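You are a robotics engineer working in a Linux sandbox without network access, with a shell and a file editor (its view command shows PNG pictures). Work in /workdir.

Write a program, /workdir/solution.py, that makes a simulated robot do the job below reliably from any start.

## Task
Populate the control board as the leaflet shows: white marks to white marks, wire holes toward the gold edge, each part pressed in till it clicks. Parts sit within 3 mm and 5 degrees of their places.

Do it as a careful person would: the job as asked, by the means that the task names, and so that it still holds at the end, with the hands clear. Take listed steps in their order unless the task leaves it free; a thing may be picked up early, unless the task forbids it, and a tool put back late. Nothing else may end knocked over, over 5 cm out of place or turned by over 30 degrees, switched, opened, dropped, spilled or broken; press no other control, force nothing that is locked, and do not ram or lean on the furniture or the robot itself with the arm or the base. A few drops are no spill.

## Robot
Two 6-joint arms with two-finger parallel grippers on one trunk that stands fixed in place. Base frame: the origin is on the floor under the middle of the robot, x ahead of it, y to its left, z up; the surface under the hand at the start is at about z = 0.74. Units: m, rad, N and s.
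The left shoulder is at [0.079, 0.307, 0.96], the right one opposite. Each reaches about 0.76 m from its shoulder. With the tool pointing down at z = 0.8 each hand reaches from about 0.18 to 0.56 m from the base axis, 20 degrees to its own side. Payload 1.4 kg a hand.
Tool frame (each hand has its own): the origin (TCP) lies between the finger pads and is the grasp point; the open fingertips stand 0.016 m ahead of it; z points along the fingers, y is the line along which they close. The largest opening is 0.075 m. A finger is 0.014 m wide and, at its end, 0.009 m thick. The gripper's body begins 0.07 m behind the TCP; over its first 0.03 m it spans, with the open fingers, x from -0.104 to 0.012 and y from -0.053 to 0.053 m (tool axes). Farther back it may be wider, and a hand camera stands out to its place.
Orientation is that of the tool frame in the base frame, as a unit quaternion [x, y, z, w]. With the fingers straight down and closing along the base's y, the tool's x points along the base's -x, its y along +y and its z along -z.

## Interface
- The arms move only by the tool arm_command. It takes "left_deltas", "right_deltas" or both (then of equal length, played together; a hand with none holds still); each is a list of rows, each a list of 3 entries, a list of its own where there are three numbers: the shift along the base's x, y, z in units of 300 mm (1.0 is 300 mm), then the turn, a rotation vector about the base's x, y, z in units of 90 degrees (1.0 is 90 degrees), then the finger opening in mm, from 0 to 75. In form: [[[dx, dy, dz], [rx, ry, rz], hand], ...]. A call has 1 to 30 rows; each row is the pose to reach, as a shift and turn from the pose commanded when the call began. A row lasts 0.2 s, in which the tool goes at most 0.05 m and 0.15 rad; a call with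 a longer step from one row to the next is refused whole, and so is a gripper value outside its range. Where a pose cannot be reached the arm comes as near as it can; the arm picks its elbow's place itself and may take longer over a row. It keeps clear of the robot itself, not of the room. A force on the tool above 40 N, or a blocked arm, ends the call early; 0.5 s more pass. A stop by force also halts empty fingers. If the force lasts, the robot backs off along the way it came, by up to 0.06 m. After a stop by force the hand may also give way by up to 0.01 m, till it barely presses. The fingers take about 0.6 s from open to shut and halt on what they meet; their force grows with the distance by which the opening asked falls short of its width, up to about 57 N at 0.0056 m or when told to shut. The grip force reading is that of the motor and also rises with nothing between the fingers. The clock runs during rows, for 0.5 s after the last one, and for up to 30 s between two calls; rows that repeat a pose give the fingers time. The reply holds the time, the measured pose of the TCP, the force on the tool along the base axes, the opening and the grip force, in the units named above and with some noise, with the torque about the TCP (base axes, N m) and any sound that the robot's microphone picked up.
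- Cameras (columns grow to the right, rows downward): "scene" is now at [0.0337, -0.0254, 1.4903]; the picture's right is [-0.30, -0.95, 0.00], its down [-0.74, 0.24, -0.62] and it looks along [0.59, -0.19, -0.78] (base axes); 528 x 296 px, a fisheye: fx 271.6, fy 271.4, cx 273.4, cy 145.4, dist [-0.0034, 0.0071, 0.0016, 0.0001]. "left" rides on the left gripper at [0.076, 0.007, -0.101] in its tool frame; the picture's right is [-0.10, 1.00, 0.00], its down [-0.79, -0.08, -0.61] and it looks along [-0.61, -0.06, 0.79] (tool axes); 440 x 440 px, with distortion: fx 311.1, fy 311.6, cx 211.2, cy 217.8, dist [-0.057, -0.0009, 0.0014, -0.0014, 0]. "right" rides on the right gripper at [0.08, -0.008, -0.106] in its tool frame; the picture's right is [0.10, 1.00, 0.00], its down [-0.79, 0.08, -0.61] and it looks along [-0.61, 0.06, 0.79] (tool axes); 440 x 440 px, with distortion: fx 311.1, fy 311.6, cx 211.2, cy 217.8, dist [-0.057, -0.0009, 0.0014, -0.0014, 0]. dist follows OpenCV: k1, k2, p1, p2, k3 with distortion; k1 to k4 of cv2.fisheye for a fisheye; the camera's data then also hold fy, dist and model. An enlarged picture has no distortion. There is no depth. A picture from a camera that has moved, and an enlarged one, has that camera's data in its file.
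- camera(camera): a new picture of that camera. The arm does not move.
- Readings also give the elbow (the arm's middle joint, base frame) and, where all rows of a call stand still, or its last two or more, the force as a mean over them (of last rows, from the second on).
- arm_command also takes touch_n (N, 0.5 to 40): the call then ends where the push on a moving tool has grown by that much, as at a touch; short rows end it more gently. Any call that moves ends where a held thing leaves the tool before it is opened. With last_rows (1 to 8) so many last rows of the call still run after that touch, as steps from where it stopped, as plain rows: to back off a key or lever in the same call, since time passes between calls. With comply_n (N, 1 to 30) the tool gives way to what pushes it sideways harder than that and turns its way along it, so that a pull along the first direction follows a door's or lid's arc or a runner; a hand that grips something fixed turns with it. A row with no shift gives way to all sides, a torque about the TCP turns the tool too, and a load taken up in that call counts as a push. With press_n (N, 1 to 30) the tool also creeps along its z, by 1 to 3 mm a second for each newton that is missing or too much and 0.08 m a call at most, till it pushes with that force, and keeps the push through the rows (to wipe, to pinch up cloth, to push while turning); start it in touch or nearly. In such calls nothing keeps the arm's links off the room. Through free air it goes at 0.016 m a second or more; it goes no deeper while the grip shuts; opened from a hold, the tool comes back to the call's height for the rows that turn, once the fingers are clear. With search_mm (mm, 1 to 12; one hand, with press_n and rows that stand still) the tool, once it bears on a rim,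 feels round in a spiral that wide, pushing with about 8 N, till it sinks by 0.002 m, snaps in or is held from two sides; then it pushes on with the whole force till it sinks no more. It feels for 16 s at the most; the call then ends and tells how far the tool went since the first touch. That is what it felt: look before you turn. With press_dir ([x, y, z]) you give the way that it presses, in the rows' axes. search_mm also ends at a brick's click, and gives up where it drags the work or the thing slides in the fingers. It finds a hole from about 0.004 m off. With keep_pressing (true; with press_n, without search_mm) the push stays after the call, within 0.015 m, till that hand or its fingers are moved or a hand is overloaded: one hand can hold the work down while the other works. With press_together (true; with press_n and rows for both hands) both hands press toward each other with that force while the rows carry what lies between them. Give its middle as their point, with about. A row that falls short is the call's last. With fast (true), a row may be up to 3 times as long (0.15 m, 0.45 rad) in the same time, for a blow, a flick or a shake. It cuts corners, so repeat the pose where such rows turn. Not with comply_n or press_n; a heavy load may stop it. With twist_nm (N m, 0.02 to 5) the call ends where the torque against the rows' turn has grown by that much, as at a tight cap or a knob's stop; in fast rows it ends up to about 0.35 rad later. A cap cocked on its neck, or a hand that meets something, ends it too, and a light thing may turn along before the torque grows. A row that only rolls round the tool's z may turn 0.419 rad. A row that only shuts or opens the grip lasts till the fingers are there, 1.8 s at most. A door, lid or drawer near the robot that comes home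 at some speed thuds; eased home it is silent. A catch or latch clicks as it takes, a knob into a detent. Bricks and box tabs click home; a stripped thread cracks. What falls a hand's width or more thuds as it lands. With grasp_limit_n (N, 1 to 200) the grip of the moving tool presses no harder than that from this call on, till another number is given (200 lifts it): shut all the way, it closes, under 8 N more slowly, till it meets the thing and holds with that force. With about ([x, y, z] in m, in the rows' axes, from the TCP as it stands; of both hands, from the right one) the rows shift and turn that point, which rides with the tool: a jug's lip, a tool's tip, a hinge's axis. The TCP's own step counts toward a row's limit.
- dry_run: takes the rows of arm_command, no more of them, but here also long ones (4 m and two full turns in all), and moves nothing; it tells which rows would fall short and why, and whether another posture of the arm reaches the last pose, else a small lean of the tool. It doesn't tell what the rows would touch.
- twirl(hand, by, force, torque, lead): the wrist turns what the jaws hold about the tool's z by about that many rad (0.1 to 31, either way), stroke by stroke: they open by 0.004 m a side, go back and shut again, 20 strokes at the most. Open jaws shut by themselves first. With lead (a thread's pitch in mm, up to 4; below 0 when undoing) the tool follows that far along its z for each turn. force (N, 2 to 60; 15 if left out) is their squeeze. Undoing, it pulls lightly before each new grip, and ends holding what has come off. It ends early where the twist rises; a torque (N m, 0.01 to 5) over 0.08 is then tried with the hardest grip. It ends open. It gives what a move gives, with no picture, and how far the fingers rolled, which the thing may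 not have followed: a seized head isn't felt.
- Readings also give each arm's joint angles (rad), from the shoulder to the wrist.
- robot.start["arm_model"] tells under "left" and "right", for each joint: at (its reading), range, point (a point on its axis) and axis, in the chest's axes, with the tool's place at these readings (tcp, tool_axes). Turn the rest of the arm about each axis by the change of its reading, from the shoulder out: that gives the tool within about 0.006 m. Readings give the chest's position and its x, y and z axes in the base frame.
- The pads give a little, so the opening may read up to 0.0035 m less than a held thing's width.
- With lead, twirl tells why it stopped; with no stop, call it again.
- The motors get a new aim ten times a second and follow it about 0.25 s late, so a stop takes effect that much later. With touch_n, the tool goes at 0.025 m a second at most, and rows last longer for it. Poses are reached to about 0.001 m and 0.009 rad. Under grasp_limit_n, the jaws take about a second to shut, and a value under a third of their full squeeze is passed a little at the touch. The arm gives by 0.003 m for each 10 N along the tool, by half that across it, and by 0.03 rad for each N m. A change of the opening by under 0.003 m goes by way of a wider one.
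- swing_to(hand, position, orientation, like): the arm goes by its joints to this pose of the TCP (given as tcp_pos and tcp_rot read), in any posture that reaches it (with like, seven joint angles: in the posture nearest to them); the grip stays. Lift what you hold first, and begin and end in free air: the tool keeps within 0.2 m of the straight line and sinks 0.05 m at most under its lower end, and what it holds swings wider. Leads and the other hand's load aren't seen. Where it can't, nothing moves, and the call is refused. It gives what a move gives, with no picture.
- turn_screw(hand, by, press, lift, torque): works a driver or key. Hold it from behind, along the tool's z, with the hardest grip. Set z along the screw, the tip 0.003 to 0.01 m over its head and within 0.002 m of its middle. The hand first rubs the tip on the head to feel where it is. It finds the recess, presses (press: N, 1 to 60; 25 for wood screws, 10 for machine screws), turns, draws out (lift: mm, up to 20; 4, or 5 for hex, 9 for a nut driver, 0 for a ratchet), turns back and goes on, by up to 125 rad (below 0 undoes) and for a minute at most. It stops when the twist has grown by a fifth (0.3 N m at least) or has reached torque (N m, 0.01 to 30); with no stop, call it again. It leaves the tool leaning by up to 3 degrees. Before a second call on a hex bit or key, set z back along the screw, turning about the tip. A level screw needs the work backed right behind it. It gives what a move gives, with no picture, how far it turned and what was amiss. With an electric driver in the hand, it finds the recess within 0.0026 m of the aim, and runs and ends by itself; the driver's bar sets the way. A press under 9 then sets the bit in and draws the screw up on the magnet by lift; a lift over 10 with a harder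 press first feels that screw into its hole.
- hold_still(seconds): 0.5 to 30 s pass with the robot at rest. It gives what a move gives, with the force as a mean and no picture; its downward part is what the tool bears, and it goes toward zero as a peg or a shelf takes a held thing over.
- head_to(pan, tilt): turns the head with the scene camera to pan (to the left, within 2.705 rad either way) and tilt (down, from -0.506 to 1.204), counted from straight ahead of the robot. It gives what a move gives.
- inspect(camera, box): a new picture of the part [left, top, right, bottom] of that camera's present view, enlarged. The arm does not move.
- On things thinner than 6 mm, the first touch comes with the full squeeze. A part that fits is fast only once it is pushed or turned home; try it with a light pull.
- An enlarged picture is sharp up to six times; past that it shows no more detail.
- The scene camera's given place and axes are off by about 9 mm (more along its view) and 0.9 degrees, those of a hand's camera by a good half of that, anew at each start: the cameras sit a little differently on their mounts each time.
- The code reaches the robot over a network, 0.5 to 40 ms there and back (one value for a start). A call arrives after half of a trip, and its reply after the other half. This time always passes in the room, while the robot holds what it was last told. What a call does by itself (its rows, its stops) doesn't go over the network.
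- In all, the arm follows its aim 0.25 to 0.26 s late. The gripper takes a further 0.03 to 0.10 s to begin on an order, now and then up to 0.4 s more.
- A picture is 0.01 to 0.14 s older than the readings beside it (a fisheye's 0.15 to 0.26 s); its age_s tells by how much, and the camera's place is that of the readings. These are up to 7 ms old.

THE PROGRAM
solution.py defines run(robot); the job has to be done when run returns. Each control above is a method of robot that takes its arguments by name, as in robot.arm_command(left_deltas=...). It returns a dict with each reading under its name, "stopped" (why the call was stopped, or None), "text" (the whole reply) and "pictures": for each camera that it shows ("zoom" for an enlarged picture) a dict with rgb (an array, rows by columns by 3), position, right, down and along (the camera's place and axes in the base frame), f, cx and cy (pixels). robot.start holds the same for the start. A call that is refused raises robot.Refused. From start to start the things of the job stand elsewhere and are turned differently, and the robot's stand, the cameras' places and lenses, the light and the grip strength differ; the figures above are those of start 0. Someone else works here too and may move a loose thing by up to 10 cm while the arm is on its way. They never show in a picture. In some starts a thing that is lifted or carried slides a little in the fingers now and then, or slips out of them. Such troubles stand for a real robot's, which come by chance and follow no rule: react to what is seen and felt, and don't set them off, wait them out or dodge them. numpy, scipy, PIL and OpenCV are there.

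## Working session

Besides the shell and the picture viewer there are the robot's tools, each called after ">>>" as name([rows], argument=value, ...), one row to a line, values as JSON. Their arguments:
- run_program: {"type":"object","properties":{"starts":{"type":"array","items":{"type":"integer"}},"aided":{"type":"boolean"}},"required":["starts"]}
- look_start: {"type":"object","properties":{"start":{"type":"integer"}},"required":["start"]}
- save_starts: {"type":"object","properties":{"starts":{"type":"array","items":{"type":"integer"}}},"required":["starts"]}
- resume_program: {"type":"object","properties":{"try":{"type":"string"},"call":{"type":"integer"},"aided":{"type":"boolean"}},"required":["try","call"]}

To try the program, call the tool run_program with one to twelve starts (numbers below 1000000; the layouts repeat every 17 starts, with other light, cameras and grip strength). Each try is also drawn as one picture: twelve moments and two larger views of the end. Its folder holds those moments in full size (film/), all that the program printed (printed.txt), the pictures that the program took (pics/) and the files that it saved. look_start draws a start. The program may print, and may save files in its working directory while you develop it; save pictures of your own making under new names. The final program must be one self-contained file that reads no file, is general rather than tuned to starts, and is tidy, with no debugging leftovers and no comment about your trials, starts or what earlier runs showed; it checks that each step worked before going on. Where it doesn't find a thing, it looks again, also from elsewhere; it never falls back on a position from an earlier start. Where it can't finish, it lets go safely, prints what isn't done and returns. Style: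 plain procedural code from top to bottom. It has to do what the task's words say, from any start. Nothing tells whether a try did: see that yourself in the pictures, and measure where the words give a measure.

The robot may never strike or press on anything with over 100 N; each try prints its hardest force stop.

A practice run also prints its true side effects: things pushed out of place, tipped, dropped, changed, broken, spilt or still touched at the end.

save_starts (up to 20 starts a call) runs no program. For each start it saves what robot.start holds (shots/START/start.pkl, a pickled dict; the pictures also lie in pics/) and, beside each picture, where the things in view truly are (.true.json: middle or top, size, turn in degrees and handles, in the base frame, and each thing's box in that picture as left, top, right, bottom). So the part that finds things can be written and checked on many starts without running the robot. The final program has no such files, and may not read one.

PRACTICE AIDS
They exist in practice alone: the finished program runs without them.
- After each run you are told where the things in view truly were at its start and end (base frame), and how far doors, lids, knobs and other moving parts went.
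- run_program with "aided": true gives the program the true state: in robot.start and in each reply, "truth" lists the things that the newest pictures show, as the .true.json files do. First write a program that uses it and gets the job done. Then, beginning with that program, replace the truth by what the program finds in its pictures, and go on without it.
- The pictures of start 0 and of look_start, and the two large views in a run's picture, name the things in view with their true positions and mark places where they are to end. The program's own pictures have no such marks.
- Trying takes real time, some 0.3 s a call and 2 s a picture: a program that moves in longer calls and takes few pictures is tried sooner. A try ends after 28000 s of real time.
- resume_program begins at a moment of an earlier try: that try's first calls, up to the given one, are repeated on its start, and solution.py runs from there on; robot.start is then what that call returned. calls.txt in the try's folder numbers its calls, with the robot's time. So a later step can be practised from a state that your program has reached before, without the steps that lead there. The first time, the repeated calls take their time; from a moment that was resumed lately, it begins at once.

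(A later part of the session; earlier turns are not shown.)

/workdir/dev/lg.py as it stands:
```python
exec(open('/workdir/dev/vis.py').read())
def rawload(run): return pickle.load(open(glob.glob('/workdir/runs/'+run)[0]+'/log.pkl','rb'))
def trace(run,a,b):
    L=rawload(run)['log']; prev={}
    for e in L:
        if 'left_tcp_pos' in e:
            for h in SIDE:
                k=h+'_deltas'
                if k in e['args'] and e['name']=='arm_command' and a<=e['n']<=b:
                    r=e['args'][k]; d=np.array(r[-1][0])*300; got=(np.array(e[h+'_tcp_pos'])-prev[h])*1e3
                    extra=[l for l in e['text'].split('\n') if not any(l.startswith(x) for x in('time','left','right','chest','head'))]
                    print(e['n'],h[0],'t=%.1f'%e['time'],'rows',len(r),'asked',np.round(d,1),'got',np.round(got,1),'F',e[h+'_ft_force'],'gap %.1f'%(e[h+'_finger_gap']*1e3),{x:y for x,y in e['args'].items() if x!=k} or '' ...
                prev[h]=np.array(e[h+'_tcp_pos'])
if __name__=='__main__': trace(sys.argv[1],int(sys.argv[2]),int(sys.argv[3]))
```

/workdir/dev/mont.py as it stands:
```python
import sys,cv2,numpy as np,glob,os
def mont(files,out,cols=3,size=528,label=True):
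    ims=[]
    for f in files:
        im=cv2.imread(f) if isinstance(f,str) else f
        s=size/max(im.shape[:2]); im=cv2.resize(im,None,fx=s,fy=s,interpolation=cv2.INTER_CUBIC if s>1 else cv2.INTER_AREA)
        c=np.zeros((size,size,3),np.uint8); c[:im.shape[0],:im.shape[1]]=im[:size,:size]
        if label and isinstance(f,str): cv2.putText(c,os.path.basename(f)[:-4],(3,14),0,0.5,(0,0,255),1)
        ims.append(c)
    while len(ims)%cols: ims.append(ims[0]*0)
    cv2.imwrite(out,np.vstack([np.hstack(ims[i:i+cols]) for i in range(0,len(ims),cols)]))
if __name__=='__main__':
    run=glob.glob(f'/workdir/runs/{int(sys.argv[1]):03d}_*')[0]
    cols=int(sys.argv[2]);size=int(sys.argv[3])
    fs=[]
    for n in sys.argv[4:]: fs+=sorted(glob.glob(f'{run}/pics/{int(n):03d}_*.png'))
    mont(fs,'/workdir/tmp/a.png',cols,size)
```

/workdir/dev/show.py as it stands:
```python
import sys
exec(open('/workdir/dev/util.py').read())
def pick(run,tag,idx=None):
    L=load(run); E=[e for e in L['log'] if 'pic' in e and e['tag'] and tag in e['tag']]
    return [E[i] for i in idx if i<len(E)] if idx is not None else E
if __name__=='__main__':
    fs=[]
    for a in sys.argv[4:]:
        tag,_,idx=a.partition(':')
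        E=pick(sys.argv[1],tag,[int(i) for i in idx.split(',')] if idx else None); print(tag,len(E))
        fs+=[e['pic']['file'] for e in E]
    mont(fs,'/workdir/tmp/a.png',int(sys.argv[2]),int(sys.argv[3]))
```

```bash
cd /workdir && cat src/20_board.py src/22_solids.py src/26_find.py src/28_survey.py
```

```text
# ---------------------------------------------------------------- pictures, and the board as a landmark

# The vias of the board's print (x, y in 0.01 mm).
VIAS = np.array([pair.split(",") + [0] for pair in """
    -7768,10765 -7418,-10113 -7418,-9695 -6028,-4310 -5968,-3039 -5935,1274 -5768,-6045 -5694,-4068 -4808,-9690
    -4655,8392 -4654,1550 -4622,9641 -4562,-2937 -4531,-5935 -4396,1433 -4201,-842 -4096,5133 -3950,5840 -3917,10003
    -3843,5374 -3694,1724 -3550,-5538 -3507,11184 -3482,4342 -3452,10090 -3446,-4371 -3364,9203 -3320,5605
    -3300,6673 -3243,414 -3229,8021 -3160,2882 -3032,11067 -2957,-1977 -2811,9733 -2798,-3548 -2787,9953 -2727,-2181
    -2712,-336 -2701,4981 -2699,10251 -2686,146 -2669,-1680 -2596,-769 -2593,3265 -2539,-6591 -2413,2721 -2376,-2533
    -2362,-3471 -2340,-147 -2317,-3787 -2311,-1833 -2275,-9514 -2268,5416 -2220,-4103 -2217,-2922 -2152,1854
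    -2017,9473 -1986,-7086 -1984,-6570 -1924,-6460 -1903,-3622 -1891,673 -1869,3004 -1783,6910 -1680,-4722
    -1644,-2699 -1618,2380 -1495,-6701 -1479,894 -1445,1337 -1440,-4947 -1312,2628 -1269,3032 -1244,204 -1184,-5110
    -1059,11274 -988,10922 -870,-6423 -435,2606 -151,1605 190,1939 223,-6590 1104,3526 1282,-9787 1334,-9553
    1348,-4892 1415,69 1418,1462 1469,-9764 1476,11372 1494,-9518 1558,695 1664,11081 1831,8825 2143,6114 2154,-6376
    2156,-616 2174,-5818 2220,4870 2359,744 2636,4347 2809,-1357 2966,-2510 2969,5822 2987,946 3037,-6989 3058,-4939
    3229,-2458 3380,9650 3557,9876 3569,-517 3610,-1462 3758,-5136 3789,5341 3821,4331 3827,-6317 3885,3099
    3891,9492 4035,6886 4148,-899 4334,-1647 4412,-1402 4471,1081 4613,11179 4627,8272 4690,8416 4754,7204 5127,7398
    5360,-1284 5455,3699 5534,2733 5708,2649 5938,8307 6848,-2098 7115,7547
    """.split()], float) * 1e-5
VIA_TREE = cKDTree(VIAS)


def given_pose(picture):
    return pose(picture["position"], np.array([picture["right"], picture["down"], picture["along"]]).T)


def project(view, points):
    d = apply(inv(view["T"]), points)
    return d[..., :2] / d[..., 2:] * view["f"] + view["c"]


def on_plane(view, pixels, height):
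    rays = np.c_[(pixels - view["c"]) / view["f"], np.ones(len(pixels))] @ view["T"][:3, :3].T
    eye = view["T"][:3, 3]
    return eye + rays * (height - eye[2]) / rays[:, 2:]


def pixel_slopes(view, points, pivot):
    """How the pixels of points move (n, 2, 6) when the points are nudged about the pivot."""
    d = apply(inv(view["T"]), points)
    A = np.zeros((len(d), 2, 3))
    A[:, 0, 0] = A[:, 1, 1] = 1 / d[:, 2]
    A[:, :, 2] = -d[:, :2] / d[:, 2:] ** 2
    A = view["f"] * A @ view["T"][:3, :3].T
    return np.concatenate([np.cross((points - pivot)[:, None], A), A], 2)


def top_view(view, corner, size, step, height):
    """The picture as seen from straight above; the row grows toward -x and the column toward -y."""
    K = np.array([[view["f"], 0, view["c"][0]], [0, view["f"], view["c"][1]], [0, 0, 1]])
    grid = np.c_[-step * Y, -step * X, np.r_[corner, height] - view["T"][:3, 3]]
    shape = round(size[1] / step), round(size[0] / step)
    return cv2.warpPerspective(view["rgb"], K @ view["T"][:3, :3].T @ grid, shape,
                               flags=cv2.INTER_CUBIC | cv2.WARP_INVERSE_MAP)


def bright_dots(view):
    """The pixels of small bright dots on green ground, the clearest first."""
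    step, corner = 0.00025, np.array([0.1, 0.14])
    top = top_view(view, corner, 2 * corner, step, 0).astype(np.float32)
    red, green, blue = cv2.split(top)
    soft = cv2.GaussianBlur(red, (0, 0), 2.4)
    xx, yy, xy = (cv2.Sobel(soft, -1, *order) for order in ((2, 0), (0, 2), (1, 1)))
    peak = -(xx + yy) / 2 - np.hypot((xx - yy) / 2, xy)
    ground = cv2.blur(np.float32((green > 1.06 * red + 3) & (green > 1.06 * blue)), (21, 21)) > 0.55
    i, j = np.nonzero(((peak == cv2.dilate(peak, np.ones((5, 5)))) & (peak > 2.3) & ground)[1:-1, 1:-1])
    best = np.argsort(-peak[i + 1, j + 1])[:220]
    i, j = i[best] + 1, j[best] + 1
    fine = [(a - b) / (2 * (a + b - 2 * peak[i, j]) - 1e-9)
            for a, b in ((peak[i - 1, j], peak[i + 1, j]), (peak[i, j - 1], peak[i, j + 1]))]
    return project(view, np.c_[corner - step * np.c_[i + fine[0], j + fine[1]], 0 * i])


def fit_vias(view, pixels, pairs, prior, doubt, tolerances):
    """Move the view's camera till its dots lie on vias; gives the view, its covariance and the matches' count."""
    view, weight = dict(view), np.linalg.inv(doubt)
    for tolerance in tolerances:
        if pairs is None:
            distance, index = VIA_TREE.query(on_plane(view, pixels, 0), distance_upper_bound=tolerance)
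            pairs = VIAS[index[distance < 1]], pixels[distance < 1]
        (points, seen), pairs = pairs, None
        for _ in range(3):
            miss = project(view, points) - seen
            J = -pixel_slopes(view, points, view["T"][:3, 3]).reshape(-1, 6)
            w = np.repeat(1 / (0.3 ** 2 + 0.3 * (miss ** 2).sum(1)), 2)
            H = J.T @ (J * w[:, None]) + weight
            view["T"] = nudge(view["T"], -np.linalg.solve(H, J.T @ (w * miss.ravel()) + weight @ gap(prior, view["T"])))
    return view, np.linalg.inv(H), int((norm(miss) < 0.7).sum())


def register(view, doubt, reach):
    """Find the camera's pose from the vias in its picture, which may lie up to reach from where they are expected.

    Gives the corrected view and its covariance, or None.
    """
    pixels = bright_dots(view)
    dots, guesses = on_plane(view, pixels, 0), []
    for dot in dots[:30]:
        near = norm(dots - dot) < 0.03
        anchors = VIAS[norm(VIAS - dot) < reach]
        if near.sum() < 5 or not len(anchors):
            continue
        for degrees in (-6, -3, 0, 3, 6) if reach > 0.01 else (0,):
            for scale in (0.93, 1, 1.07) if reach > 0.01 else (1,):
                pattern = scale * apply(turn(Z, degrees), dots[near] - dot)
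                distance, index = VIA_TREE.query(anchors[:, None] + pattern, distance_upper_bound=0.0015)
                score = np.exp(-(distance / 0.001) ** 2).sum(1)
                k = score.argmax()
                guesses.append((score[k], (VIAS[index[k][distance[k] < 1]], pixels[near][distance[k] < 1])))
    fits = [fit_vias(view, pixels, pairs, view["T"], doubt, (0, 0.0015, 0.001, 0.0006))
            for _, pairs in sorted(guesses, key=lambda guess: -guess[0])[:8]]
    if not fits:
        return None
    best = max(fits, key=lambda fit: fit[2])[0]
    best, cover, count = fit_vias(best, bright_dots(best), None, view["T"], doubt, (0.0007, 0.0005))
    return (best, cover) if count >= (20 if reach > 0.01 else 10) else None


def spread(radians, metres):
    return np.diag(np.repeat([radians, metres], 3) ** 2)



# ---------------------------------------------------------------- shapes made of convex solids (sizes in mm)

def block(x, y, z, paint, soft=0, bevel=(0, 0, 0, 0), depth=0):
    """A box between the limits x, y, z with edges rounded by soft; its top is drawn in by bevel (-x, +x, -y, +y)."""
    x, y, z = (np.add(sorted(limits), [soft, -soft]) for limits in (x, y, z))
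    points = [(a, b, c) for a in x for b in y for c in (z[0], z[1] - depth)]
    points += [(a, b, z[1]) for a in x + [bevel[0], -bevel[1]] for b in y + [bevel[2], -bevel[3]]]
    return np.array(points), paint, soft


def drum(x, y, rings, paint, soft=0):
    """An upright solid of revolution from (radius, height) pairs."""
    angles = np.arange(24) * np.pi / 12
    return np.array([(x + r * np.cos(a), y + r * np.sin(a), z) for r, z in rings for a in angles]), paint, soft


def both(half):
    return -half, half


def shape(*solids, grain=1.3):
    """Sample the solids' edges (point, direction, the two faces' normals) and faces (point, normal)."""
    planes, edges, softs, faces, paints = [], [], [], [], []
    chance = np.random.default_rng(0)
    for points, paint, soft in solids:
        hull = ConvexHull(points)
        sides, side = np.unique(np.round(hull.equations, 5) + 0.0, axis=0, return_inverse=True)
        planes.append((sides - [0, 0, 0, 0.7 * soft]) * [1, 1, 1, 0.001])
        for i, corners in enumerate(points[hull.simplices]):
            for k, j in enumerate(hull.neighbors[i]):
                a, b = np.delete(corners, k, 0)
                count = round(norm(b - a) / grain + 0.3 * (len(sides) > 20)) if side[i] < side[j] else 0
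                edges += [(a + (b - a) * (n + 0.5) / count, (b - a) / norm(b - a), *sides[side[[i, j]], :3])
                          for n in range(count)]
                softs += [soft] * count
            area = norm(np.cross(corners[1] - corners[0], corners[2] - corners[0])) / 2
            normal = sides[side[i], :3]
            for weights in chance.dirichlet([1, 1, 1], int(area / (1.5 * grain) ** 2 + chance.random())):
                faces.append((weights @ corners + soft * normal, normal))
                paints.append(paint)
    faces = np.reshape(faces, (-1, 2, 3)) * [[0.001], [1]]
    bare = np.all([((faces[:, 0] + 5e-5 * faces[:, 1]) @ p[:, :3].T + p[:, 3]).max(1) > 0 for p in planes], 0)
    hulls = [(points + soft * np.sign(points - points.mean(0))) / 1000 for points, _, soft in solids]
    corners = np.vstack(hulls)
    return {"planes": [p for p, hull in zip(planes, hulls) if np.ptp(hull, axis=0).min() > 0.0009], "hulls": hulls,
            "edges": np.reshape(edges, (-1, 4, 3)) * [[0.001], [1], [1], [1]], "soft": np.array(softs) / 1000,
            "faces": faces[bare], "paints": np.array(paints)[bare], "corners": corners,
            "middle": (corners.min(0) + corners.max(0)) / 2, "radius": norm(np.ptp(corners, axis=0)) / 2}


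def hides(body, T, eye, points, margin):
    """Which points the body at T, swollen by margin, hides from the eye."""
    eye, points, hidden = apply(inv(T), eye), apply(inv(T), points), np.zeros(len(points), bool)
    for planes in body["planes"]:
        near = planes[:, :3] @ eye + planes[:, 3] - margin
        far = planes[:, :3] @ points.T + planes[:, 3:] - margin
        front = near > 0
        if front.any() and (far[front].max(0) < 0).any():
            t = near[:, None] / (near[:, None] - far + 1e-12)
            enter = np.where(far[front] < 0, t[front], 2).max(0)
            hidden |= enter < np.where(far[~front] > 0, t[~front], 1).min(0, initial=1)
    return hidden


def in_sight(view, body, T, points):
    eye, pixels = view["T"][:3, 3], project(view, points)
    clear = ((pixels > 4) & (pixels < np.array(view["rgb"].shape[1::-1]) - 5)).all(1) & ((points - eye) @ view["T"][:3, 2] > 0)
    for other, place, margin in [(body, T, -0.00015)] + view.get("screens", []):
        if clear.any():
            clear[clear] = ~hides(other, place, eye, points[clear], margin)
    return clear


def outline(view, body, T, most=400):
    """The visible points on the creases and the silhouette of the body at T, with the edges' normals in the picture."""
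    point, along, a, b = body["edges"].transpose(1, 0, 2)
    ray = apply(inv(T), view["T"][:3, 3]) - point
    lean_a, lean_b = (a * ray).sum(1, keepdims=True), (b * ray).sum(1, keepdims=True)
    rim = lean_a * lean_b < 0
    crease = (np.minimum(lean_a, lean_b) > 0.1 * norm(ray)[:, None]) & ((a * b).sum(1, keepdims=True) < 0.92)
    keep = np.flatnonzero(rim | crease)
    keep = keep[::1 + len(keep) // most]
    bulge = np.where(rim, a * abs(lean_b) + b * abs(lean_a), a + b)[keep]
    points = apply(T, point[keep] + bulge / norm(bulge)[:, None] * body["soft"][keep, None])
    clear = in_sight(view, body, T, points)
    points = points[clear]
    way = project(view, points + 1e-4 * along[keep][clear] @ T[:3, :3].T) - project(view, points)
    return points, way[:, ::-1] * [1, -1] / (norm(way)[:, None] + 1e-12), keep[clear]


# ---------------------------------------------------------------- fitting shapes to pictures

def softened(view, step):
    """The picture's tones, blurred for samples that lie step pixels apart."""
    tones = view.setdefault("tones", {})
    if step not in tones:
        tones[step] = cv2.GaussianBlur(16 * np.sqrt(np.float32(view["rgb"]) + 6), (0, 0), 0.7 * step)
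    return tones[step]


def edges_near(view, pixels, normals, step):
    """The offsets (pixels) and the strengths (0 to 1) of the edges that cross each normal."""
    offsets = np.arange(-9, 10) * step
    places = (pixels[:, None, None] + offsets[:, None, None] * normals[:, None, None]
              + step * np.array([-3, -1.5, 0, 1.5, 3])[:, None] * (normals[:, ::-1] * [1, -1])[:, None, None])
    places = np.float32(places).reshape(len(pixels), -1, 2)
    profile = cv2.remap(softened(view, step), places, None, cv2.INTER_LINEAR, borderMode=cv2.BORDER_REPLICATE)
    profile = profile.reshape(len(pixels), len(offsets), -1, 3).mean(2)
    slope = norm(profile[:, 2:] - profile[:, :-2])
    before, here, after = slope[:, :-2], slope[:, 1:-1], slope[:, 2:]
    peak = (here > before) & (here >= after)
    fine = np.where(peak, (before - after) / (2 * (before + after - 2 * here) - 1e-9), 0)
    return offsets[2:-2] + step * fine, peak * here ** 2 / (here ** 2 + 5.0 ** 2)


def fit_shape(view, body, T, doubt, steps=(4, 2, 1, 1), prior=None):
    """Move the body from T till its edges lie on those of the picture; doubt is the covariance about the prior.

    Gives its pose, the covariance, and the share of its visible edges that the picture bears out.
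    """
    prior, weight = T if prior is None else prior, np.linalg.inv(doubt)
    for step in steps:
        points, normals, _ = outline(view, body, T)
        if len(points) < 12:
            return T, doubt, 0
        offsets, strengths = edges_near(view, project(view, points), normals, step)
        J = (normals[:, :, None] * pixel_slopes(view, points, T[:3, 3])).sum(1)
        d, start, share = np.zeros(6), gap(prior, T), min(1, 40 / len(points))
        for width in step * np.array([3, 2.5, 2, 1.5, 1.2, 1, 0.8, 0.8]):
            miss = offsets - (J @ d)[:, None]
            like = strengths * np.exp(-0.5 * (miss / width) ** 2)
            trust = share * like * like.max(1, keepdims=True) / (like.sum(1, keepdims=True) + 0.05) / (0.8 * step) ** 2
            H = J.T @ (J * trust.sum(1, keepdims=True)) + weight
            d = d + np.linalg.solve(H, J.T @ (trust * miss).sum(1) - weight @ (start + d))
        T = nudge(T, d)
    return T, np.linalg.inv(H), (strengths * np.exp(-0.5 * (miss / (1.5 * step)) ** 2)).max(1).mean()


# ---------------------------------------------------------------- finding a part in a picture

# Each paint's limits of lightness, of red against green and of blue against both: logarithms, with the table at 0.
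PAINTS = {"black": ((-3, -0.62), (-0.5, 0.1), (-0.2, 0.15)), "white": ((-0.45, 1), (0.02, 0.09), (-0.02, 0.14)),
          "grey": ((-0.8, 0.3), (0, 0.05), (0.02, 0.09)), "metal": ((-0.6, 1), (-0.08, 0.1), (-0.1, 0.15)),
          "orange": ((-1.3, 0.3), (0.38, 0.72), (-1.4, -0.45)), "red": ((-1.4, 0.2), (0.55, 1.4), (-0.7, -0.15)),
          "yellow": ((-1.1, 0.4), (0.05, 0.28), (-1.6, -0.55)), "purple": ((-1.3, 0.3), (0.2, 0.65), (0.25, 0.7)),
          "green": ((-1.3, 0.3), (-0.8, -0.3), (-0.2, 0.05)), "blue": ((-1.7, 0), (-0.5, -0.1), (0.4, 1.3)),
          "lime": ((-0.6, 0.3), (-0.12, 0), (-0.6, -0.3))}
GRAIN = 0.0006


def colours(rgb):
    """Lightness and two hues of each pixel, measured against the table's."""
    tones = np.log(cv2.GaussianBlur(np.float32(rgb), (0, 0), 0.7) + 12) @ np.float32([[1, 3, -1.5], [1, -3, -1.5], [1, 0, 3]]) / 3
    plain = tones[::3, ::3].reshape(-1, 3)
    middle, width = np.array([5, -0.04, -0.16]), np.array([1, 0.12, 0.2])
    for shrink in (1, 0.6, 0.3):
        near = (abs(plain - middle) < shrink * width).all(1)
        middle = np.median(plain[near], 0) if near.sum() > 30 else middle
    return tones - np.float32(middle)


def painted(tones, paint):
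    """How well (0 to 1) each pixel agrees with the paint."""
    low, high = np.float32(PAINTS[paint]).T
    beyond = tones - np.minimum(np.maximum(tones, low), high)
    return np.exp(beyond * beyond @ np.float32(-0.5 / np.array([0.12, 0.03, 0.04]) ** 2))


def cut_out(view, point, radius):
    """The view round a point at a fixed scale, with a stack of maps: edges in eight directions, then the paints."""
    depth = apply(inv(view["T"]), point)[2]
    k, size = depth / view["f"] / GRAIN, 2 * int(radius / GRAIN)
    shift = size / 2 - k * project(view, point)
    sharp = cv2.GaussianBlur(view["rgb"], (0, 0), max(0.1, 0.4 / k - 0.3))
    rgb = cv2.warpAffine(sharp, np.c_[k * np.eye(2), shift], (size, size), borderMode=cv2.BORDER_REPLICATE)
    patch = {"rgb": rgb, "f": k * view["f"], "c": k * view["c"] + shift, "T": view["T"]}
    dx, dy = (cv2.Sobel(softened(patch, 1), -1, *order, scale=0.25) for order in ((1, 0), (0, 1)))
    power = [(dx * np.cos(a) + dy * np.sin(a)) ** 2 @ np.ones(3, np.float32) for a in np.float32(np.arange(8) * np.pi / 8)]
    maps = [cv2.dilate(np.maximum(power[i] - power[i - 4], 0) / (power[i] + 30), np.ones((3, 3))) for i in range(8)]
    tones = colours(rgb)
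    patch["maps"] = np.array([cv2.GaussianBlur(edge, (0, 0), 0.8) for edge in maps] + [painted(tones, paint) for paint in PAINTS])
    return patch


def main_paint(body):
    if "main" not in body:
        paints, counts = np.unique(body["paints"][body["paints"] != "any"], return_counts=True)
        body["main"] = paints[counts.argmax()]
    return body["main"]


def likeness(patch, body, T, shifts):
    """How well (up to 1) the patch shows the body at T, for each of some shifts in pixels."""
    points, normals, _ = outline(patch, body, T, 160)
    ray = apply(inv(T), patch["T"][:3, 3]) - body["middle"]
    seen = np.flatnonzero((body["faces"][:, 1] @ ray > 0.2 * norm(ray)) & (body["paints"] != "any"))
    seen = seen[::1 + len(seen) // 200]
    seen = seen[in_sight(patch, body, T, apply(T, body["faces"][seen, 0]))]
    if len(points) < 12 or len(seen) < 6:
        return np.zeros(len(shifts))
    layers = np.round(np.arctan2(normals[:, 1], normals[:, 0]) * 8 / np.pi) % 8
    terms = [(project(patch, points), layers, np.full(len(points), 0.5 / len(points)))]
    paints, which, counts = np.unique(body["paints"][seen], return_inverse=True, return_counts=True)
    layers = np.array([8 + list(PAINTS).index(paint) for paint in paints])
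    weights = 0.5 * counts ** 0.4 / (counts ** 0.4).sum() / counts
    terms.append((project(patch, apply(T, body["faces"][seen, 0])), layers[which], weights[which]))
    if main_paint(body) not in ("white", "grey"):
        rim = cv2.convexHull(np.float32(project(patch, apply(T, body["corners"]))))[:, 0]
        turns = np.linspace(0, 1, 32, endpoint=False)
        lengths = np.cumsum(norm(rim - np.roll(rim, 1, 0)))
        rim = np.stack([np.interp(turns, lengths / lengths[-1], column, period=1) for column in rim.T], 1)
        outward = (np.roll(rim, -1, 0) - np.roll(rim, 1, 0))[:, ::-1] * [1, -1]
        terms.append((rim + 5 * outward / norm(outward)[:, None], np.full(32, 8 + list(PAINTS).index(main_paint(body))),
                      np.full(32, -0.3 / 32)))
    (pixels, layers, weights), size = map(np.concatenate, zip(*terms)), len(patch["rgb"])
    index = np.int32(np.round(pixels) @ [1, size] + layers * size * size)
    return np.float32(weights) @ patch["maps"].take(index[:, None] + np.int32(shifts @ [1, size]), mode="clip")


def resting(name, face):
    """The pose of a part that rests with one of six faces on z = 0, its middle over the origin."""
    R = turn(*[(X, 0), (Y, 90), (Y, -90), (X, 90), (X, -90), (X, 180)][face])
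    corners = apply(R, SHAPES[name]["corners"])
    return pose(-np.r_[apply(R, SHAPES[name]["middle"])[:2], corners[:, 2].min()]) @ R


def locate(view, name, point, reach, poses, doubt):
    """Look for a part within reach of the line of sight to a point; poses gives its ways to lie, the height included.

    Gives the likeness (up to 1) and the pose of the best fit.
    """
    body = SHAPES[name]
    patch = cut_out(view, point, reach + body["radius"] + 0.008)
    steps = np.arange(-int(reach / GRAIN / 2), int(reach / GRAIN / 2) + 1) * 2
    shifts, middle, guesses = np.stack(np.meshgrid(steps, steps), -1).reshape(-1, 2), project(patch, point), []
    for T in poses:
        own = apply(T, body["middle"])
        scores = likeness(patch, body, pose(on_plane(patch, middle[None], own[2])[0] - own) @ T, shifts)
        guesses.append((scores.max(), pose(on_plane(patch, middle + shifts[[scores.argmax()]], own[2])[0] - own) @ T))
    guesses.sort(key=lambda guess: -guess[0])
    if guesses[0][0] < 0.5:
        return guesses[0]
    tried, fits, patch["screens"] = [], [], view.get("screens", [])
    for score, T in guesses:
        if len(tried) < 3 and score > guesses[0][0] - 0.08 and all(norm(gap(T, other)[:3]) > 0.3 for other in tried):
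            tried.append(T)
            T = fit_shape(patch, body, T, doubt, (2, 1))[0]
            T, _, edges = fit_shape(view, body, T, doubt, (2, 1) if view["f"] > 1.5 * patch["f"] else (1,))
            fits.append((0.7 * likeness(patch, body, T, np.zeros((1, 2), int))[0] + 0.3 * edges, T))
    return max(fits, key=lambda fit: fit[0])


# ---------------------------------------------------------------- surveying the bench

FLAT = np.diag([0.002, 0.002, 0.1, 0.003, 0.003, 0.0003]) ** 2


def ways_to_lie(name, faces, floor):
    return [raised(turn(Z, yaw) @ resting(name, face), floor) for face in faces
            for yaw in np.arange(0, SYMMETRY.get(kind(name), 360) if face in (0, 5) else 360, 7.5)]


def screens(things):
    return [(SHAPES[thing["name"]], thing["T"], 0) for thing in things]


def find_leaflet(view):
    """The pose of the leaflet's stand, from the long edge at its foot where the picture turns brighter."""
    corner, step = np.array([0.42, 0.44]), 0.002
    top = np.log(top_view(view, corner, (0.28, 0.88), step, TABLE).mean(2, dtype=np.float32) + 12)
    lit = cv2.blur(top, (1, 3))
    rise = np.clip(np.roll(lit, 3, 0) - np.roll(lit, -5, 0), 0, 0.2) * (np.roll(top, -8, 0) > 3)
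    best = []
    for degrees in range(-24, 25):
        slant = cv2.getRotationMatrix2D((220, 70), degrees, 1)
        line = cv2.blur(cv2.warpAffine(rise, slant, rise.shape[::-1]), (210, 3))[10:-10]
        _, strength, _, (u, v) = cv2.minMaxLoc(line)
        best.append((strength, -degrees, corner - step * (cv2.invertAffineTransform(slant) @ [u, v + 10, 1])[::-1]))
    strength, degrees, middle = max(best, key=lambda line: line[0])
    return pose(np.r_[middle, 0]) @ turn(Z, degrees) if strength > 0.08 else None


def stitched(views):
    """One wide view from enlarged pictures that a camera took without moving."""
    f = max(view["f"] for view in views)
    corners = np.array([(np.array([[0, 0], view["rgb"].shape[1::-1]]) - view["c"]) * f / view["f"] for view in views])
    centre, size = -corners.min((0, 1)), np.ptp(corners, axis=(0, 1)).astype(int).tolist()
    total = 0
    for view in views:
        ramp = np.minimum(np.minimum(*np.ogrid[1:len(view["rgb"]) + 1, 1:len(view["rgb"]) + 1]), 40)
        weight = np.float32(np.minimum(ramp, ramp[::-1, ::-1]) ** 2)[..., None]
        k = f / view["f"]
        total = total + cv2.warpAffine(np.dstack([view["rgb"] * weight, weight]), np.c_[k * np.eye(2), centre - k * view["c"]], size)
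    rgb = cv2.convertScaleAbs(total[..., :3] / (total[..., 3:] + 1e-6))
    return {"rgb": rgb, "f": f, "c": centre, "T": views[0]["T"], "shown": total[..., 3] > 20}


def spots_like(view, name, known):
    """The points of the table where something of this thing's colours lies, apart from the known things."""
    body, step = SHAPES[name], 2
    if "colours" not in view:
        view["colours"] = colours(cv2.blur(view["rgb"], (step, step))[::step, ::step])
        rows, columns = np.indices(view["colours"].shape[:2]).reshape(2, -1)
        view["places"] = on_plane(view, step * np.c_[columns, rows], TABLE + 0.008).reshape(view["colours"].shape)
    tones, places = view["colours"], view["places"]
    scale = np.median(norm(np.diff(places[len(places) // 2], axis=0)))
    free = (places[..., 0] > -0.145) & (places[..., 0] < 0.36) & (abs(places[..., 1] - 0.01) < 0.6)
    free = np.uint8(free & view["shown"][::step, ::step])
    for thing in known:
        for hull in SHAPES[thing["name"]]["hulls"] * (thing["name"] != name + " rack"):
            hull = apply(thing["T"], hull)
            if apply(inv(view["T"]), hull)[:, 2].min() > 0.02:
                cv2.fillConvexPoly(free, cv2.convexHull(np.int32(project(view, hull) / step + 0.5)), 0)
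    free = cv2.erode(free, np.ones((5, 5)))
    if main_paint(body) in ("white", "grey"):
        edgy = cv2.morphologyEx(tones[..., 0], cv2.MORPH_GRADIENT, np.ones((3, 3))) > 0.1
        free = cv2.morphologyEx(np.uint8(edgy) * free, cv2.MORPH_CLOSE, np.ones((2 * int(0.007 / scale) + 1,) * 2))
    paints = ("blue", "lime", "black") if name == "display" else (main_paint(body),)
    widths = np.array([0.008, 0.04] if kind(name) == "rack" else [0.35 * body["radius"]] * 2) / scale
    mass = cv2.GaussianBlur(np.max([painted(tones, paint) for paint in paints], 0) * free, (0, 0), widths[1], sigmaY=widths[0])
    peaks = (mass == cv2.dilate(mass, np.ones((15, 15)))) & (mass > 0.18)
    return places[peaks][np.argsort(-mass[peaks])][:14]


def middle_of(thing):
    return apply(thing["T"], SHAPES[thing["name"]]["middle"])


def floor_under(point):
    """The height at which a part stands at this point: in the capacitors' rack it is a little over the table."""
    for thing in S["fixed"]:
        if thing["name"] == "capacitor rack" and (abs(apply(inv(thing["T"]), point)[:2]) < [0.025, 0.075]).all():
            return TABLE + 0.004
    return TABLE


def survey(view, names):
    """Find things of these names on the table, as many of each as are listed, and as far as the view shows them."""
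    found, names, view["screens"] = [], list(names), screens(S["fixed"])
    for usual, enough in ((True, 0.8), (False, 0.6)):
        fits = []
        for name in set(names):
            for point in spots_like(view, name, S["fixed"] + S["loose"] + found):
                if kind(name) == "rack":
                    fits.append((*locate(view, name, point, 0.03, [np.eye(4)], FLAT), name))
                    continue
                floor, faces = floor_under(point) if name == "capacitor" else TABLE, RESTS[kind(name)]
                for tried, handicap in ((faces[:1], 0), (faces[1:], 0.12))[:2 - usual]:
                    score, T = locate(view, name, point, 0.018, ways_to_lie(name, tried, floor), FLAT)
                    fits.append((score - handicap, T, name))
        for score, T, name in sorted(fits, key=lambda fit: -fit[0]):
            thing = {"name": name, "T": T, "score": score}
            if score > enough and name in names and all(norm(middle_of(thing) - middle_of(other)) > 0.014 for other in found):
                found.append(thing)
                names.remove(name)
    return found
```

```bash
cd /workdir && python3 dev/lg.py 014_start11 60 130 | cut -c1-260; cat dev/vis.py dev/util.py; ls runs runs/014_start11 | head -60
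```

```text
61 l t=116.2 rows 2 asked [ -0.5  -4.1 -18.1] got [  2.1  -5.8 -14.4] F [-0.3, 0.8, 1.0] gap 24.7  
62 l t=117.7 rows 1 asked [-1.   0.9 -3.8] got [-5.1  2.3 -5.5] F [-0.8, -0.8, 1.1] gap 24.7  
63 l t=119.5 rows 5 asked [  1.2  -0.1 -16.7] got [  4.   -0.7 -13.3] F [0.1, 1.1, 1.4] gap 24.7 {'touch_n': 7} stopped in row 5 (left hand): the force on the tool changed by as much as was asked; the commanded pose now lies on the row's line, as far along as 
64 l t=120.3 rows 1 asked [0.4 0.3 6. ] got [-2.2  0.6  4.5] F [0.9, 0.1, -1.8] gap 24.7  
65 l t=122.0 rows 1 asked [0. 0. 0.] got [-1.7 -1.3  1.4] F [-0.1, 0.1, -0.2] gap 14.9 {'grasp_limit_n': 200} 
66 l t=123.5 rows 5 asked [ 0.1  0.1 35.2] got [-1.9  1.  34.5] F [0.0, -0.4, -2.4] gap 14.9  
67 l t=130.9 rows 29 asked [  75.5 -119.7   -3.1] got [  77.7 -122.1   -1.4] F [-0.2, -0.1, 0.8] gap 14.9  
70 l t=132.6 rows 1 asked [-1.5  1.1 -9.5] got [ -0.3   4.1 -11. ] F [-0.3, 0.1, 1.9] gap 14.9  
71 l t=133.5 rows 1 asked [-1.9 -0.4  0.5] got [-2.3  0.   1.2] F [-0.5, -0.1, 1.8] gap 14.9  
72 l t=134.3 rows 1 asked [ 1.1 -0.4  0.4] got [ 0.5  0.4 -0.1] F [0.0, 0.8, 2.1] gap 14.9  
73 l t=135.9 rows 1 asked [ 0.1 -1.3  0.4] got [ 1.  -3.1  1.5] F [1.5, -0.4, 0.3] gap 14.9  
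74 l t=136.6 rows 1 asked [-0.1  1.  -1. ] got [ 0.9  1.4 -1.7] F [1.5, -0.9, 0.2] gap 14.9  
75 l t=137.4 rows 1 asked [-0.4  0.2 -0.1] got [-0.3 -0.4 -0.4] F [2.4, -2.4, 1.2] gap 14.9  
77 l t=138.9 rows 3 asked [ -0.3   1.3 -10. ] got [-0.3  0.8 -1.3] F [0.7, -1.2, 0.2] gap 14.9 {'touch_n': 6} stopped in row 3 (left hand): the force on the tool changed by as much as was asked; the commanded pose now lies on the row's line, as far along as th
78 l t=140.1 rows 3 asked [-0.7 -0.4 -8. ] got [-0.5 -1.6 -0.1] F [0.6, -1.0, 4.9] gap 14.9 {'touch_n': 6} 
80 l t=141.6 rows 5 asked [0. 0. 0.] got [ 0.   0.  -0.5] F [-0.2, 0.6, 7.2] gap 14.9 {'press_n': 8, 'press_dir': [0, 0, -1]} 
81 l t=143.2 rows 5 asked [0. 0. 0.] got [-0.6  1.3 -4.4] F [-2.7, -0.9, 12.1] gap 14.9 {'press_n': 15, 'press_dir': [0, 0, -1]} heard: snap
82 l t=144.7 rows 5 asked [0. 0. 0.] got [ 1.4 -0.8  0.2] F [-3.9, -1.8, 20.7] gap 14.9 {'press_n': 25, 'press_dir': [0, 0, -1]} 
83 l t=145.7 rows 1 asked [0. 0. 0.] got [ 2.3  0.8 -0.7] F [-2.8, -0.6, 20.4] gap 21.2  
84 l t=147.0 rows 4 asked [ 0.3  0.2 29.9] got [ 0.  -0.6  1.1] F [1.0, -2.4, 8.1] gap 21.2  
87 l t=148.8 rows 1 asked [0. 0. 0.] got [ 7.  -1.   1.8] F [1.4, -1.1, 6.0] gap 40.8  
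88 l t=152.2 rows 10 asked [-67.3 187.8  11. ] got [-76.6 187.4  -3.5] F [-0.1, -0.6, 1.1] gap 40.9  
90 l t=154.0 rows 1 asked [ 8.   1.4 -6.1] got [ 7.6  2.6 -6.9] F [-1.1, 1.1, 1.2] gap 24.8  
91 l t=155.5 rows 5 asked [ -0.2  -1.2 -17.4] got [  3.   -1.1 -14.6] F [-0.5, -0.4, 5.1] gap 24.8 {'touch_n': 7} 
92 l t=157.1 rows 1 asked [-2.3  0.6  5.8] got [-6.8  1.7  1.5] F [0.4, 0.8, -2.0] gap 24.8  
93 l t=158.8 rows 1 asked [0. 0. 0.] got [-0.2 -1.5  2.6] F [-0.3, -0.2, 0.3] gap 14.8 {'grasp_limit_n': 200} 
94 l t=160.3 rows 5 asked [ 0.2  0.1 35. ] got [-2.6  2.8 34.6] F [-0.1, 0.6, -1.7] gap 14.8  
96 l t=165.8 rows 10 asked [146.4 -33.  -22.8] got [150.3 -37.9 -24.8] F [-0.6, 0.4, 1.3] gap 14.8  
97 l t=167.4 rows 4 asked [ -3.    4.2 -15.1] got [ -3.5   6.2 -10.7] F [-0.7, -0.4, 1.2] gap 14.8 {'touch_n': 4} stopped in row 4 (left hand): the force on the tool changed by as much as was asked; the commanded pose now lies on the row's line, as far along a
98 l t=168.6 rows 2 asked [-0.  -1.  -5.3] got [ 0.4 -1.4  0.2] F [-0.2, 0.3, 1.2] gap 14.8 {'touch_n': 4} stopped in row 2 (left hand): the force on the tool changed by as much as was asked; the commanded pose now lies on the row's line, as far along as th
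99 l t=170.5 rows 1 asked [0. 0. 0.] got [ 1.4 -0.2  3.3] F [-3.6, 0.2, 1.2] gap 22.1  
100 l t=171.8 rows 4 asked [ 0.2  0.  29.9] got [-1.3  1.9 23.9] F [1.7, -0.5, -1.5] gap 22.1  
102 l t=174.1 rows 1 asked [0. 0. 0.] got [ 2.6 -1.6  4.4] F [0.0, 0.5, -1.5] gap 40.7  
103 l t=177.0 rows 6 asked [-2.5 -0.3 -2.2] got [-3.  -2.7  1.1] F [0.3, -0.9, 0.8] gap 40.7  
105 l t=178.2 rows 2 asked [  2.    1.8 -21.9] got [ -1.2   4.9 -21.3] F [-3.9, 0.9, 1.5] gap 24.9  
106 l t=179.0 rows 1 asked [ 1.9 -2.6  0.2] got [ 1.6 -2.  -0.4] F [-1.4, 0.4, 0.7] gap 24.9  
107 l t=180.5 rows 5 asked [ -0.1  -0.8 -17.4] got [  4.5  -2.8 -13.5] F [-0.8, 0.4, 3.6] gap 24.9 {'touch_n': 7} 
108 l t=181.2 rows 1 asked [-3.9  1.6  5.8] got [0.1 0.1 0.3] F [2.6, -0.7, 0.8] gap 24.6  
109 l t=183.0 rows 1 asked [0. 0. 0.] got [-6.5  1.5  0.8] F [-0.1, -0.2, 0.1] gap 14.9 {'grasp_limit_n': 200} 
110 l t=184.5 rows 5 asked [ 0.2  0.  34.9] got [-2.3  0.4 27. ] F [-0.7, -0.1, -2.0] gap 14.9  
112 l t=188.9 rows 4 asked [  6.1  -0.7 -18.2] got [ 10.3  -2.  -10.3] F [1.4, -0.1, -0.5] gap 14.9  
113 l t=190.9 rows 7 asked [ -5.3   2.4 -24.4] got [ -4.6   2.1 -17.7] F [0.0, -0.6, 0.5] gap 14.9 {'touch_n': 4} stopped in row 7 (left hand): the force on the tool changed by as much as was asked; the commanded pose now lies on the row's line, as far along a
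114 l t=192.0 rows 2 asked [-0.8  0.3 -6.4] got [-1.3  0.4 -0.7] F [-0.9, -0.6, 0.5] gap 14.9 {'touch_n': 4} stopped in row 2 (left hand): the force on the tool changed by as much as was asked; the commanded pose now lies on the row's line, as far along as th
115 l t=194.2 rows 1 asked [0. 0. 0.] got [ 2.6 -0.2  4.9] F [-1.5, 0.4, 0.4] gap 21.9  
116 l t=195.5 rows 4 asked [ 0.1  0.  29.9] got [-2.5  0.  24.6] F [1.1, -1.1, -1.4] gap 21.9  
118 l t=197.7 rows 1 asked [0. 0. 0.] got [2.4 0.3 3.1] F [0.2, -1.0, -1.1] gap 40.6  
119 l t=199.1 rows 4 asked [-3.3 -0.3  0.2] got [ 0.9 -1.6  9.2] F [1.1, -0.3, 0.2] gap 40.6  
121 l t=201.4 rows 2 asked [ -2.    0.2 -28.3] got [ -6.4   1.  -34.6] F [1.1, 0.5, 1.2] gap 24.9  
122 l t=202.2 rows 1 asked [ 5.  -0.7  7.1] got [ 1.6 -0.3  3.8] F [-2.2, 1.1, 0.3] gap 24.9  
123 l t=203.9 rows 1 asked [ 2.9 -0.8  4.4] got [ 4.3 -2.9  5.7] F [-0.7, -0.4, -0.8] gap 24.9  
124 l t=204.7 rows 1 asked [-2.2  1.5 -1.9] got [ 1.1  1.6 -2.7] F [2.5, -1.4, -0.8] gap 24.9  
125 l t=205.4 rows 1 asked [-2.   0.7 -0.3] got [-3.5  1.1  0.7] F [1.9, -0.8, -0.4] gap 24.9  
126 l t=207.9 rows 5 asked [ -0.1  -0.  -18. ] got [  3.8   0.6 -14.6] F [0.0, -1.8, 2.5] gap 24.9 {'touch_n': 7} 
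127 l t=208.6 rows 1 asked [-1.9 -0.6  5.7] got [-7.1  1.4  1.8] F [-2.7, 0.8, 0.8] gap 24.9  
128 l t=210.5 rows 1 asked [0. 0. 0.] got [ 1.6 -1.1  2.7] F [-2.3, 1.2, -0.6] gap 14.9 {'grasp_limit_n': 200} 
129 l t=212.0 rows 5 asked [ 0.2  0.  34.9] got [-2.   0.  27.3] F [0.5, 0.6, -0.9] gap 14.9  
exec(open('/workdir/dev/util.py').read())
for f in sorted(glob.glob('/workdir/src/*.py')): exec(compile(open(f).read(),f,'exec'))
from show import pick
def viewof(e,T=None):
    p=e['pic']; return {'rgb':np.ascontiguousarray(img(p)[...,::-1]),'f':p['f'],'c':np.array([p['cx'],p['cy']]),'T':e['note']['T'] if T is None else T}
def draw(v,items,k=2,gain=1.0):
    im=cv2.resize(np.uint8(np.clip(255*(v['rgb'][...,::-1]/255.)**(1/gain),0,255)),None,fx=k,fy=k,interpolation=cv2.INTER_CUBIC)
    for i,(b,T) in enumerate(items):
        P,n,_=outline(v,b,T)
        for p in project(v,P): cv2.circle(im,tuple(np.int32(((p+0.5)*k-0.5)*16)),16*k//2,[(0,0,255),(255,0,255),(255,255,0)][i%3],-1,cv2.LINE_AA,4)
    return im
def fit_dims(build,p,obs,free,steps=(4,2,2,1,1),doubt=None,verbose=True,sig=1.0):
    """obs: list of [view,T]; build(p)->list of solids. poses are refitted per view under doubt"""
    p=dict(p); p0=dict(p); prior=[o[1] for o in obs]
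    for step in steps:
        sol=build(p); b=shape(*sol); V=np.vstack([s[0] for s in sol])
        # barycentric coordinates of the samples on vertex pairs
        E=b['edges'];pts=E[:,0]*1e3;dirs=E[:,1]; own=np.repeat(np.arange(len(sol)),[len(s[0]) for s in sol])
        ij=np.zeros((len(pts),2),int);tt=np.zeros(len(pts))
        cnt=[len(shape(s)['edges']) for s in sol]; eo=np.repeat(np.arange(len(sol)),cnt)
        for n in range(len(pts)):
            idx=np.flatnonzero(own==eo[n]);d=V[idx]-pts[n];s=d@dirs[n];on=norm(d-s[:,None]*dirs[n])<1e-3
            i=idx[on][s[on].argmin()];j=idx[on][s[on].argmax()];ij[n]=i,j;tt[n]=-s[on].min()/(s[on].max()-s[on].min())
        D=[]
        for k in free:
            dV=(np.vstack([s[0] for s in build(dict(p,**{k:p[k]+0.01}))])-V)/0.01*1e-3
            D.append(dV[ij[:,0]]*(1-tt[:,None])+dV[ij[:,1]]*tt[:,None])
        D=np.stack(D,-1); M=[]
        for v,T in obs:
            P,N,idx=outline(v,b,T)
            if len(P)<10: M.append(None);continue
            off,st=edges_near(v,project(v,P),N,step); J=(N[:,:,None]*pixel_slopes(v,P,T[:3,3])).sum(1)
            M.append((off,st,J,np.einsum('na,nak->nk',J[:,3:]@T[:3,:3],D[idx])))
        nf=len(free);x=np.zeros(nf+6*len(obs));W=np.linalg.inv(doubt)
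        for width in step*np.array([3,2.5,2,1.5,1.2,1,.8,.8]):
            H=np.zeros((len(x),)*2);g=np.zeros(len(x));H[:nf,:nf]=np.eye(nf)/sig**2;g[:nf]=-(np.array([p[k]-p0[k] for k in free])+x[:nf])/sig**2
            sc=[]
            for i,m in enumerate(M):
                sl=np.r_[:nf,nf+6*i:nf+6*i+6];H[np.ix_(sl[nf:],sl[nf:])]+=W;g[sl[nf:]]-=W@(gap(prior[i],obs[i][1])+x[sl[nf:]])
                if m is None: continue
                off,st,J,K=m;A=np.c_[K,J];miss=off-(A@x[sl])[:,None];like=st*np.exp(-.5*(miss/width)**2)
                tr=0.2*like*like.max(1,keepdims=True)/(like.sum(1,keepdims=True)+.05)/(0.8*step)**2
                H[np.ix_(sl,sl)]+=A.T@(A*tr.sum(1,keepdims=True));g[sl]+=A.T@(tr*miss).sum(1);sc.append((st*np.exp(-.5*(miss/1.5/step)**2)).max(1).mean())
            x+=np.linalg.solve(H,g)
        for k,d in zip(free,x): p[k]+=d
        for i,o in enumerate(obs): o[1]=nudge(o[1],x[nf+6*i:nf+6*i+6])
    sd=np.sqrt(np.diag(np.linalg.inv(H)))
    if verbose: print(' '.join('%s=%.2f(%.2f)'%(k,p[k],s) for k,s in zip(free,sd)),'| n',len(obs),'score %.2f'%np.mean(sc))
    return p
import sys,glob,pickle,json,os
import numpy as np,cv2
from scipy.spatial.transform import Rotation as Rot
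sys.path.insert(0,'/workdir/dev')
from mont import mont
np.set_printoptions(precision=4,suppress=True,linewidth=200)
def rv(v): return Rot.from_rotvec(v).as_matrix()
def lg(R): return Rot.from_matrix(R).as_rotvec()
def load(run):
    """log entries; picture entries get 'pic' (with file) and 'r' (last readings)"""
    d=glob.glob('/workdir/runs/'+run)[0]
    L=pickle.load(open(d+'/log.pkl','rb'))
    fs=[f for f in sorted(glob.glob(d+'/pics/*.png'),key=lambda f:int(os.path.basename(f).split('_')[0])) if not os.path.basename(f).startswith('000_')]
    i=0;r=L['start']
    for e in L['log']:
        if 'left_tcp_pos' in e: r=e
        e['r']=r
        for c,p in e['pics'].items():
            e['pic']=dict(p,file=fs[i]);i+=1
    assert i==len(fs),(i,len(fs))
    return L
def img(p): return cv2.imread(p['file'])
def camof(p): return np.array([p['right'],p['down'],p['along']]).T,np.array(p['position'])
runs:
002_start1
003_start15
004_start15
005_start0
005_start1
005_start2
005_start3
005_start4
005_start5
005_start6
005_start7
005_start8
006_start10
006_start11
006_start12
006_start13
006_start14
006_start15
006_start16
006_start9
007_start10
007_start13
007_start15
007_start6
008_start15
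009_start15
010_start0
010_start10
011_start6
012_start23
013_start6
014_start11
014_start7

runs/014_start11:
calls.txt
d0060_seen.jpg
d0069_grasp.jpg
d0089_seen.jpg
d0104_seen.jpg
d0120_seen.jpg
d0138_seen.jpg
d0156_seen.jpg
d0168_grasp.jpg
d0188_seen.jpg
d0201_seen.jpg
d0214_seen.jpg
d0218_seen.jpg
d0233_seen.jpg
d0248_grasp.jpg
d0267_seen.jpg
d0281_seen.jpg
d0285_seen.jpg
d0302_seen.jpg
d0319_seen.jpg
d0323_seen.jpg
d0340_seen.jpg
d0362_seen.jpg
d0380_seen.jpg
```

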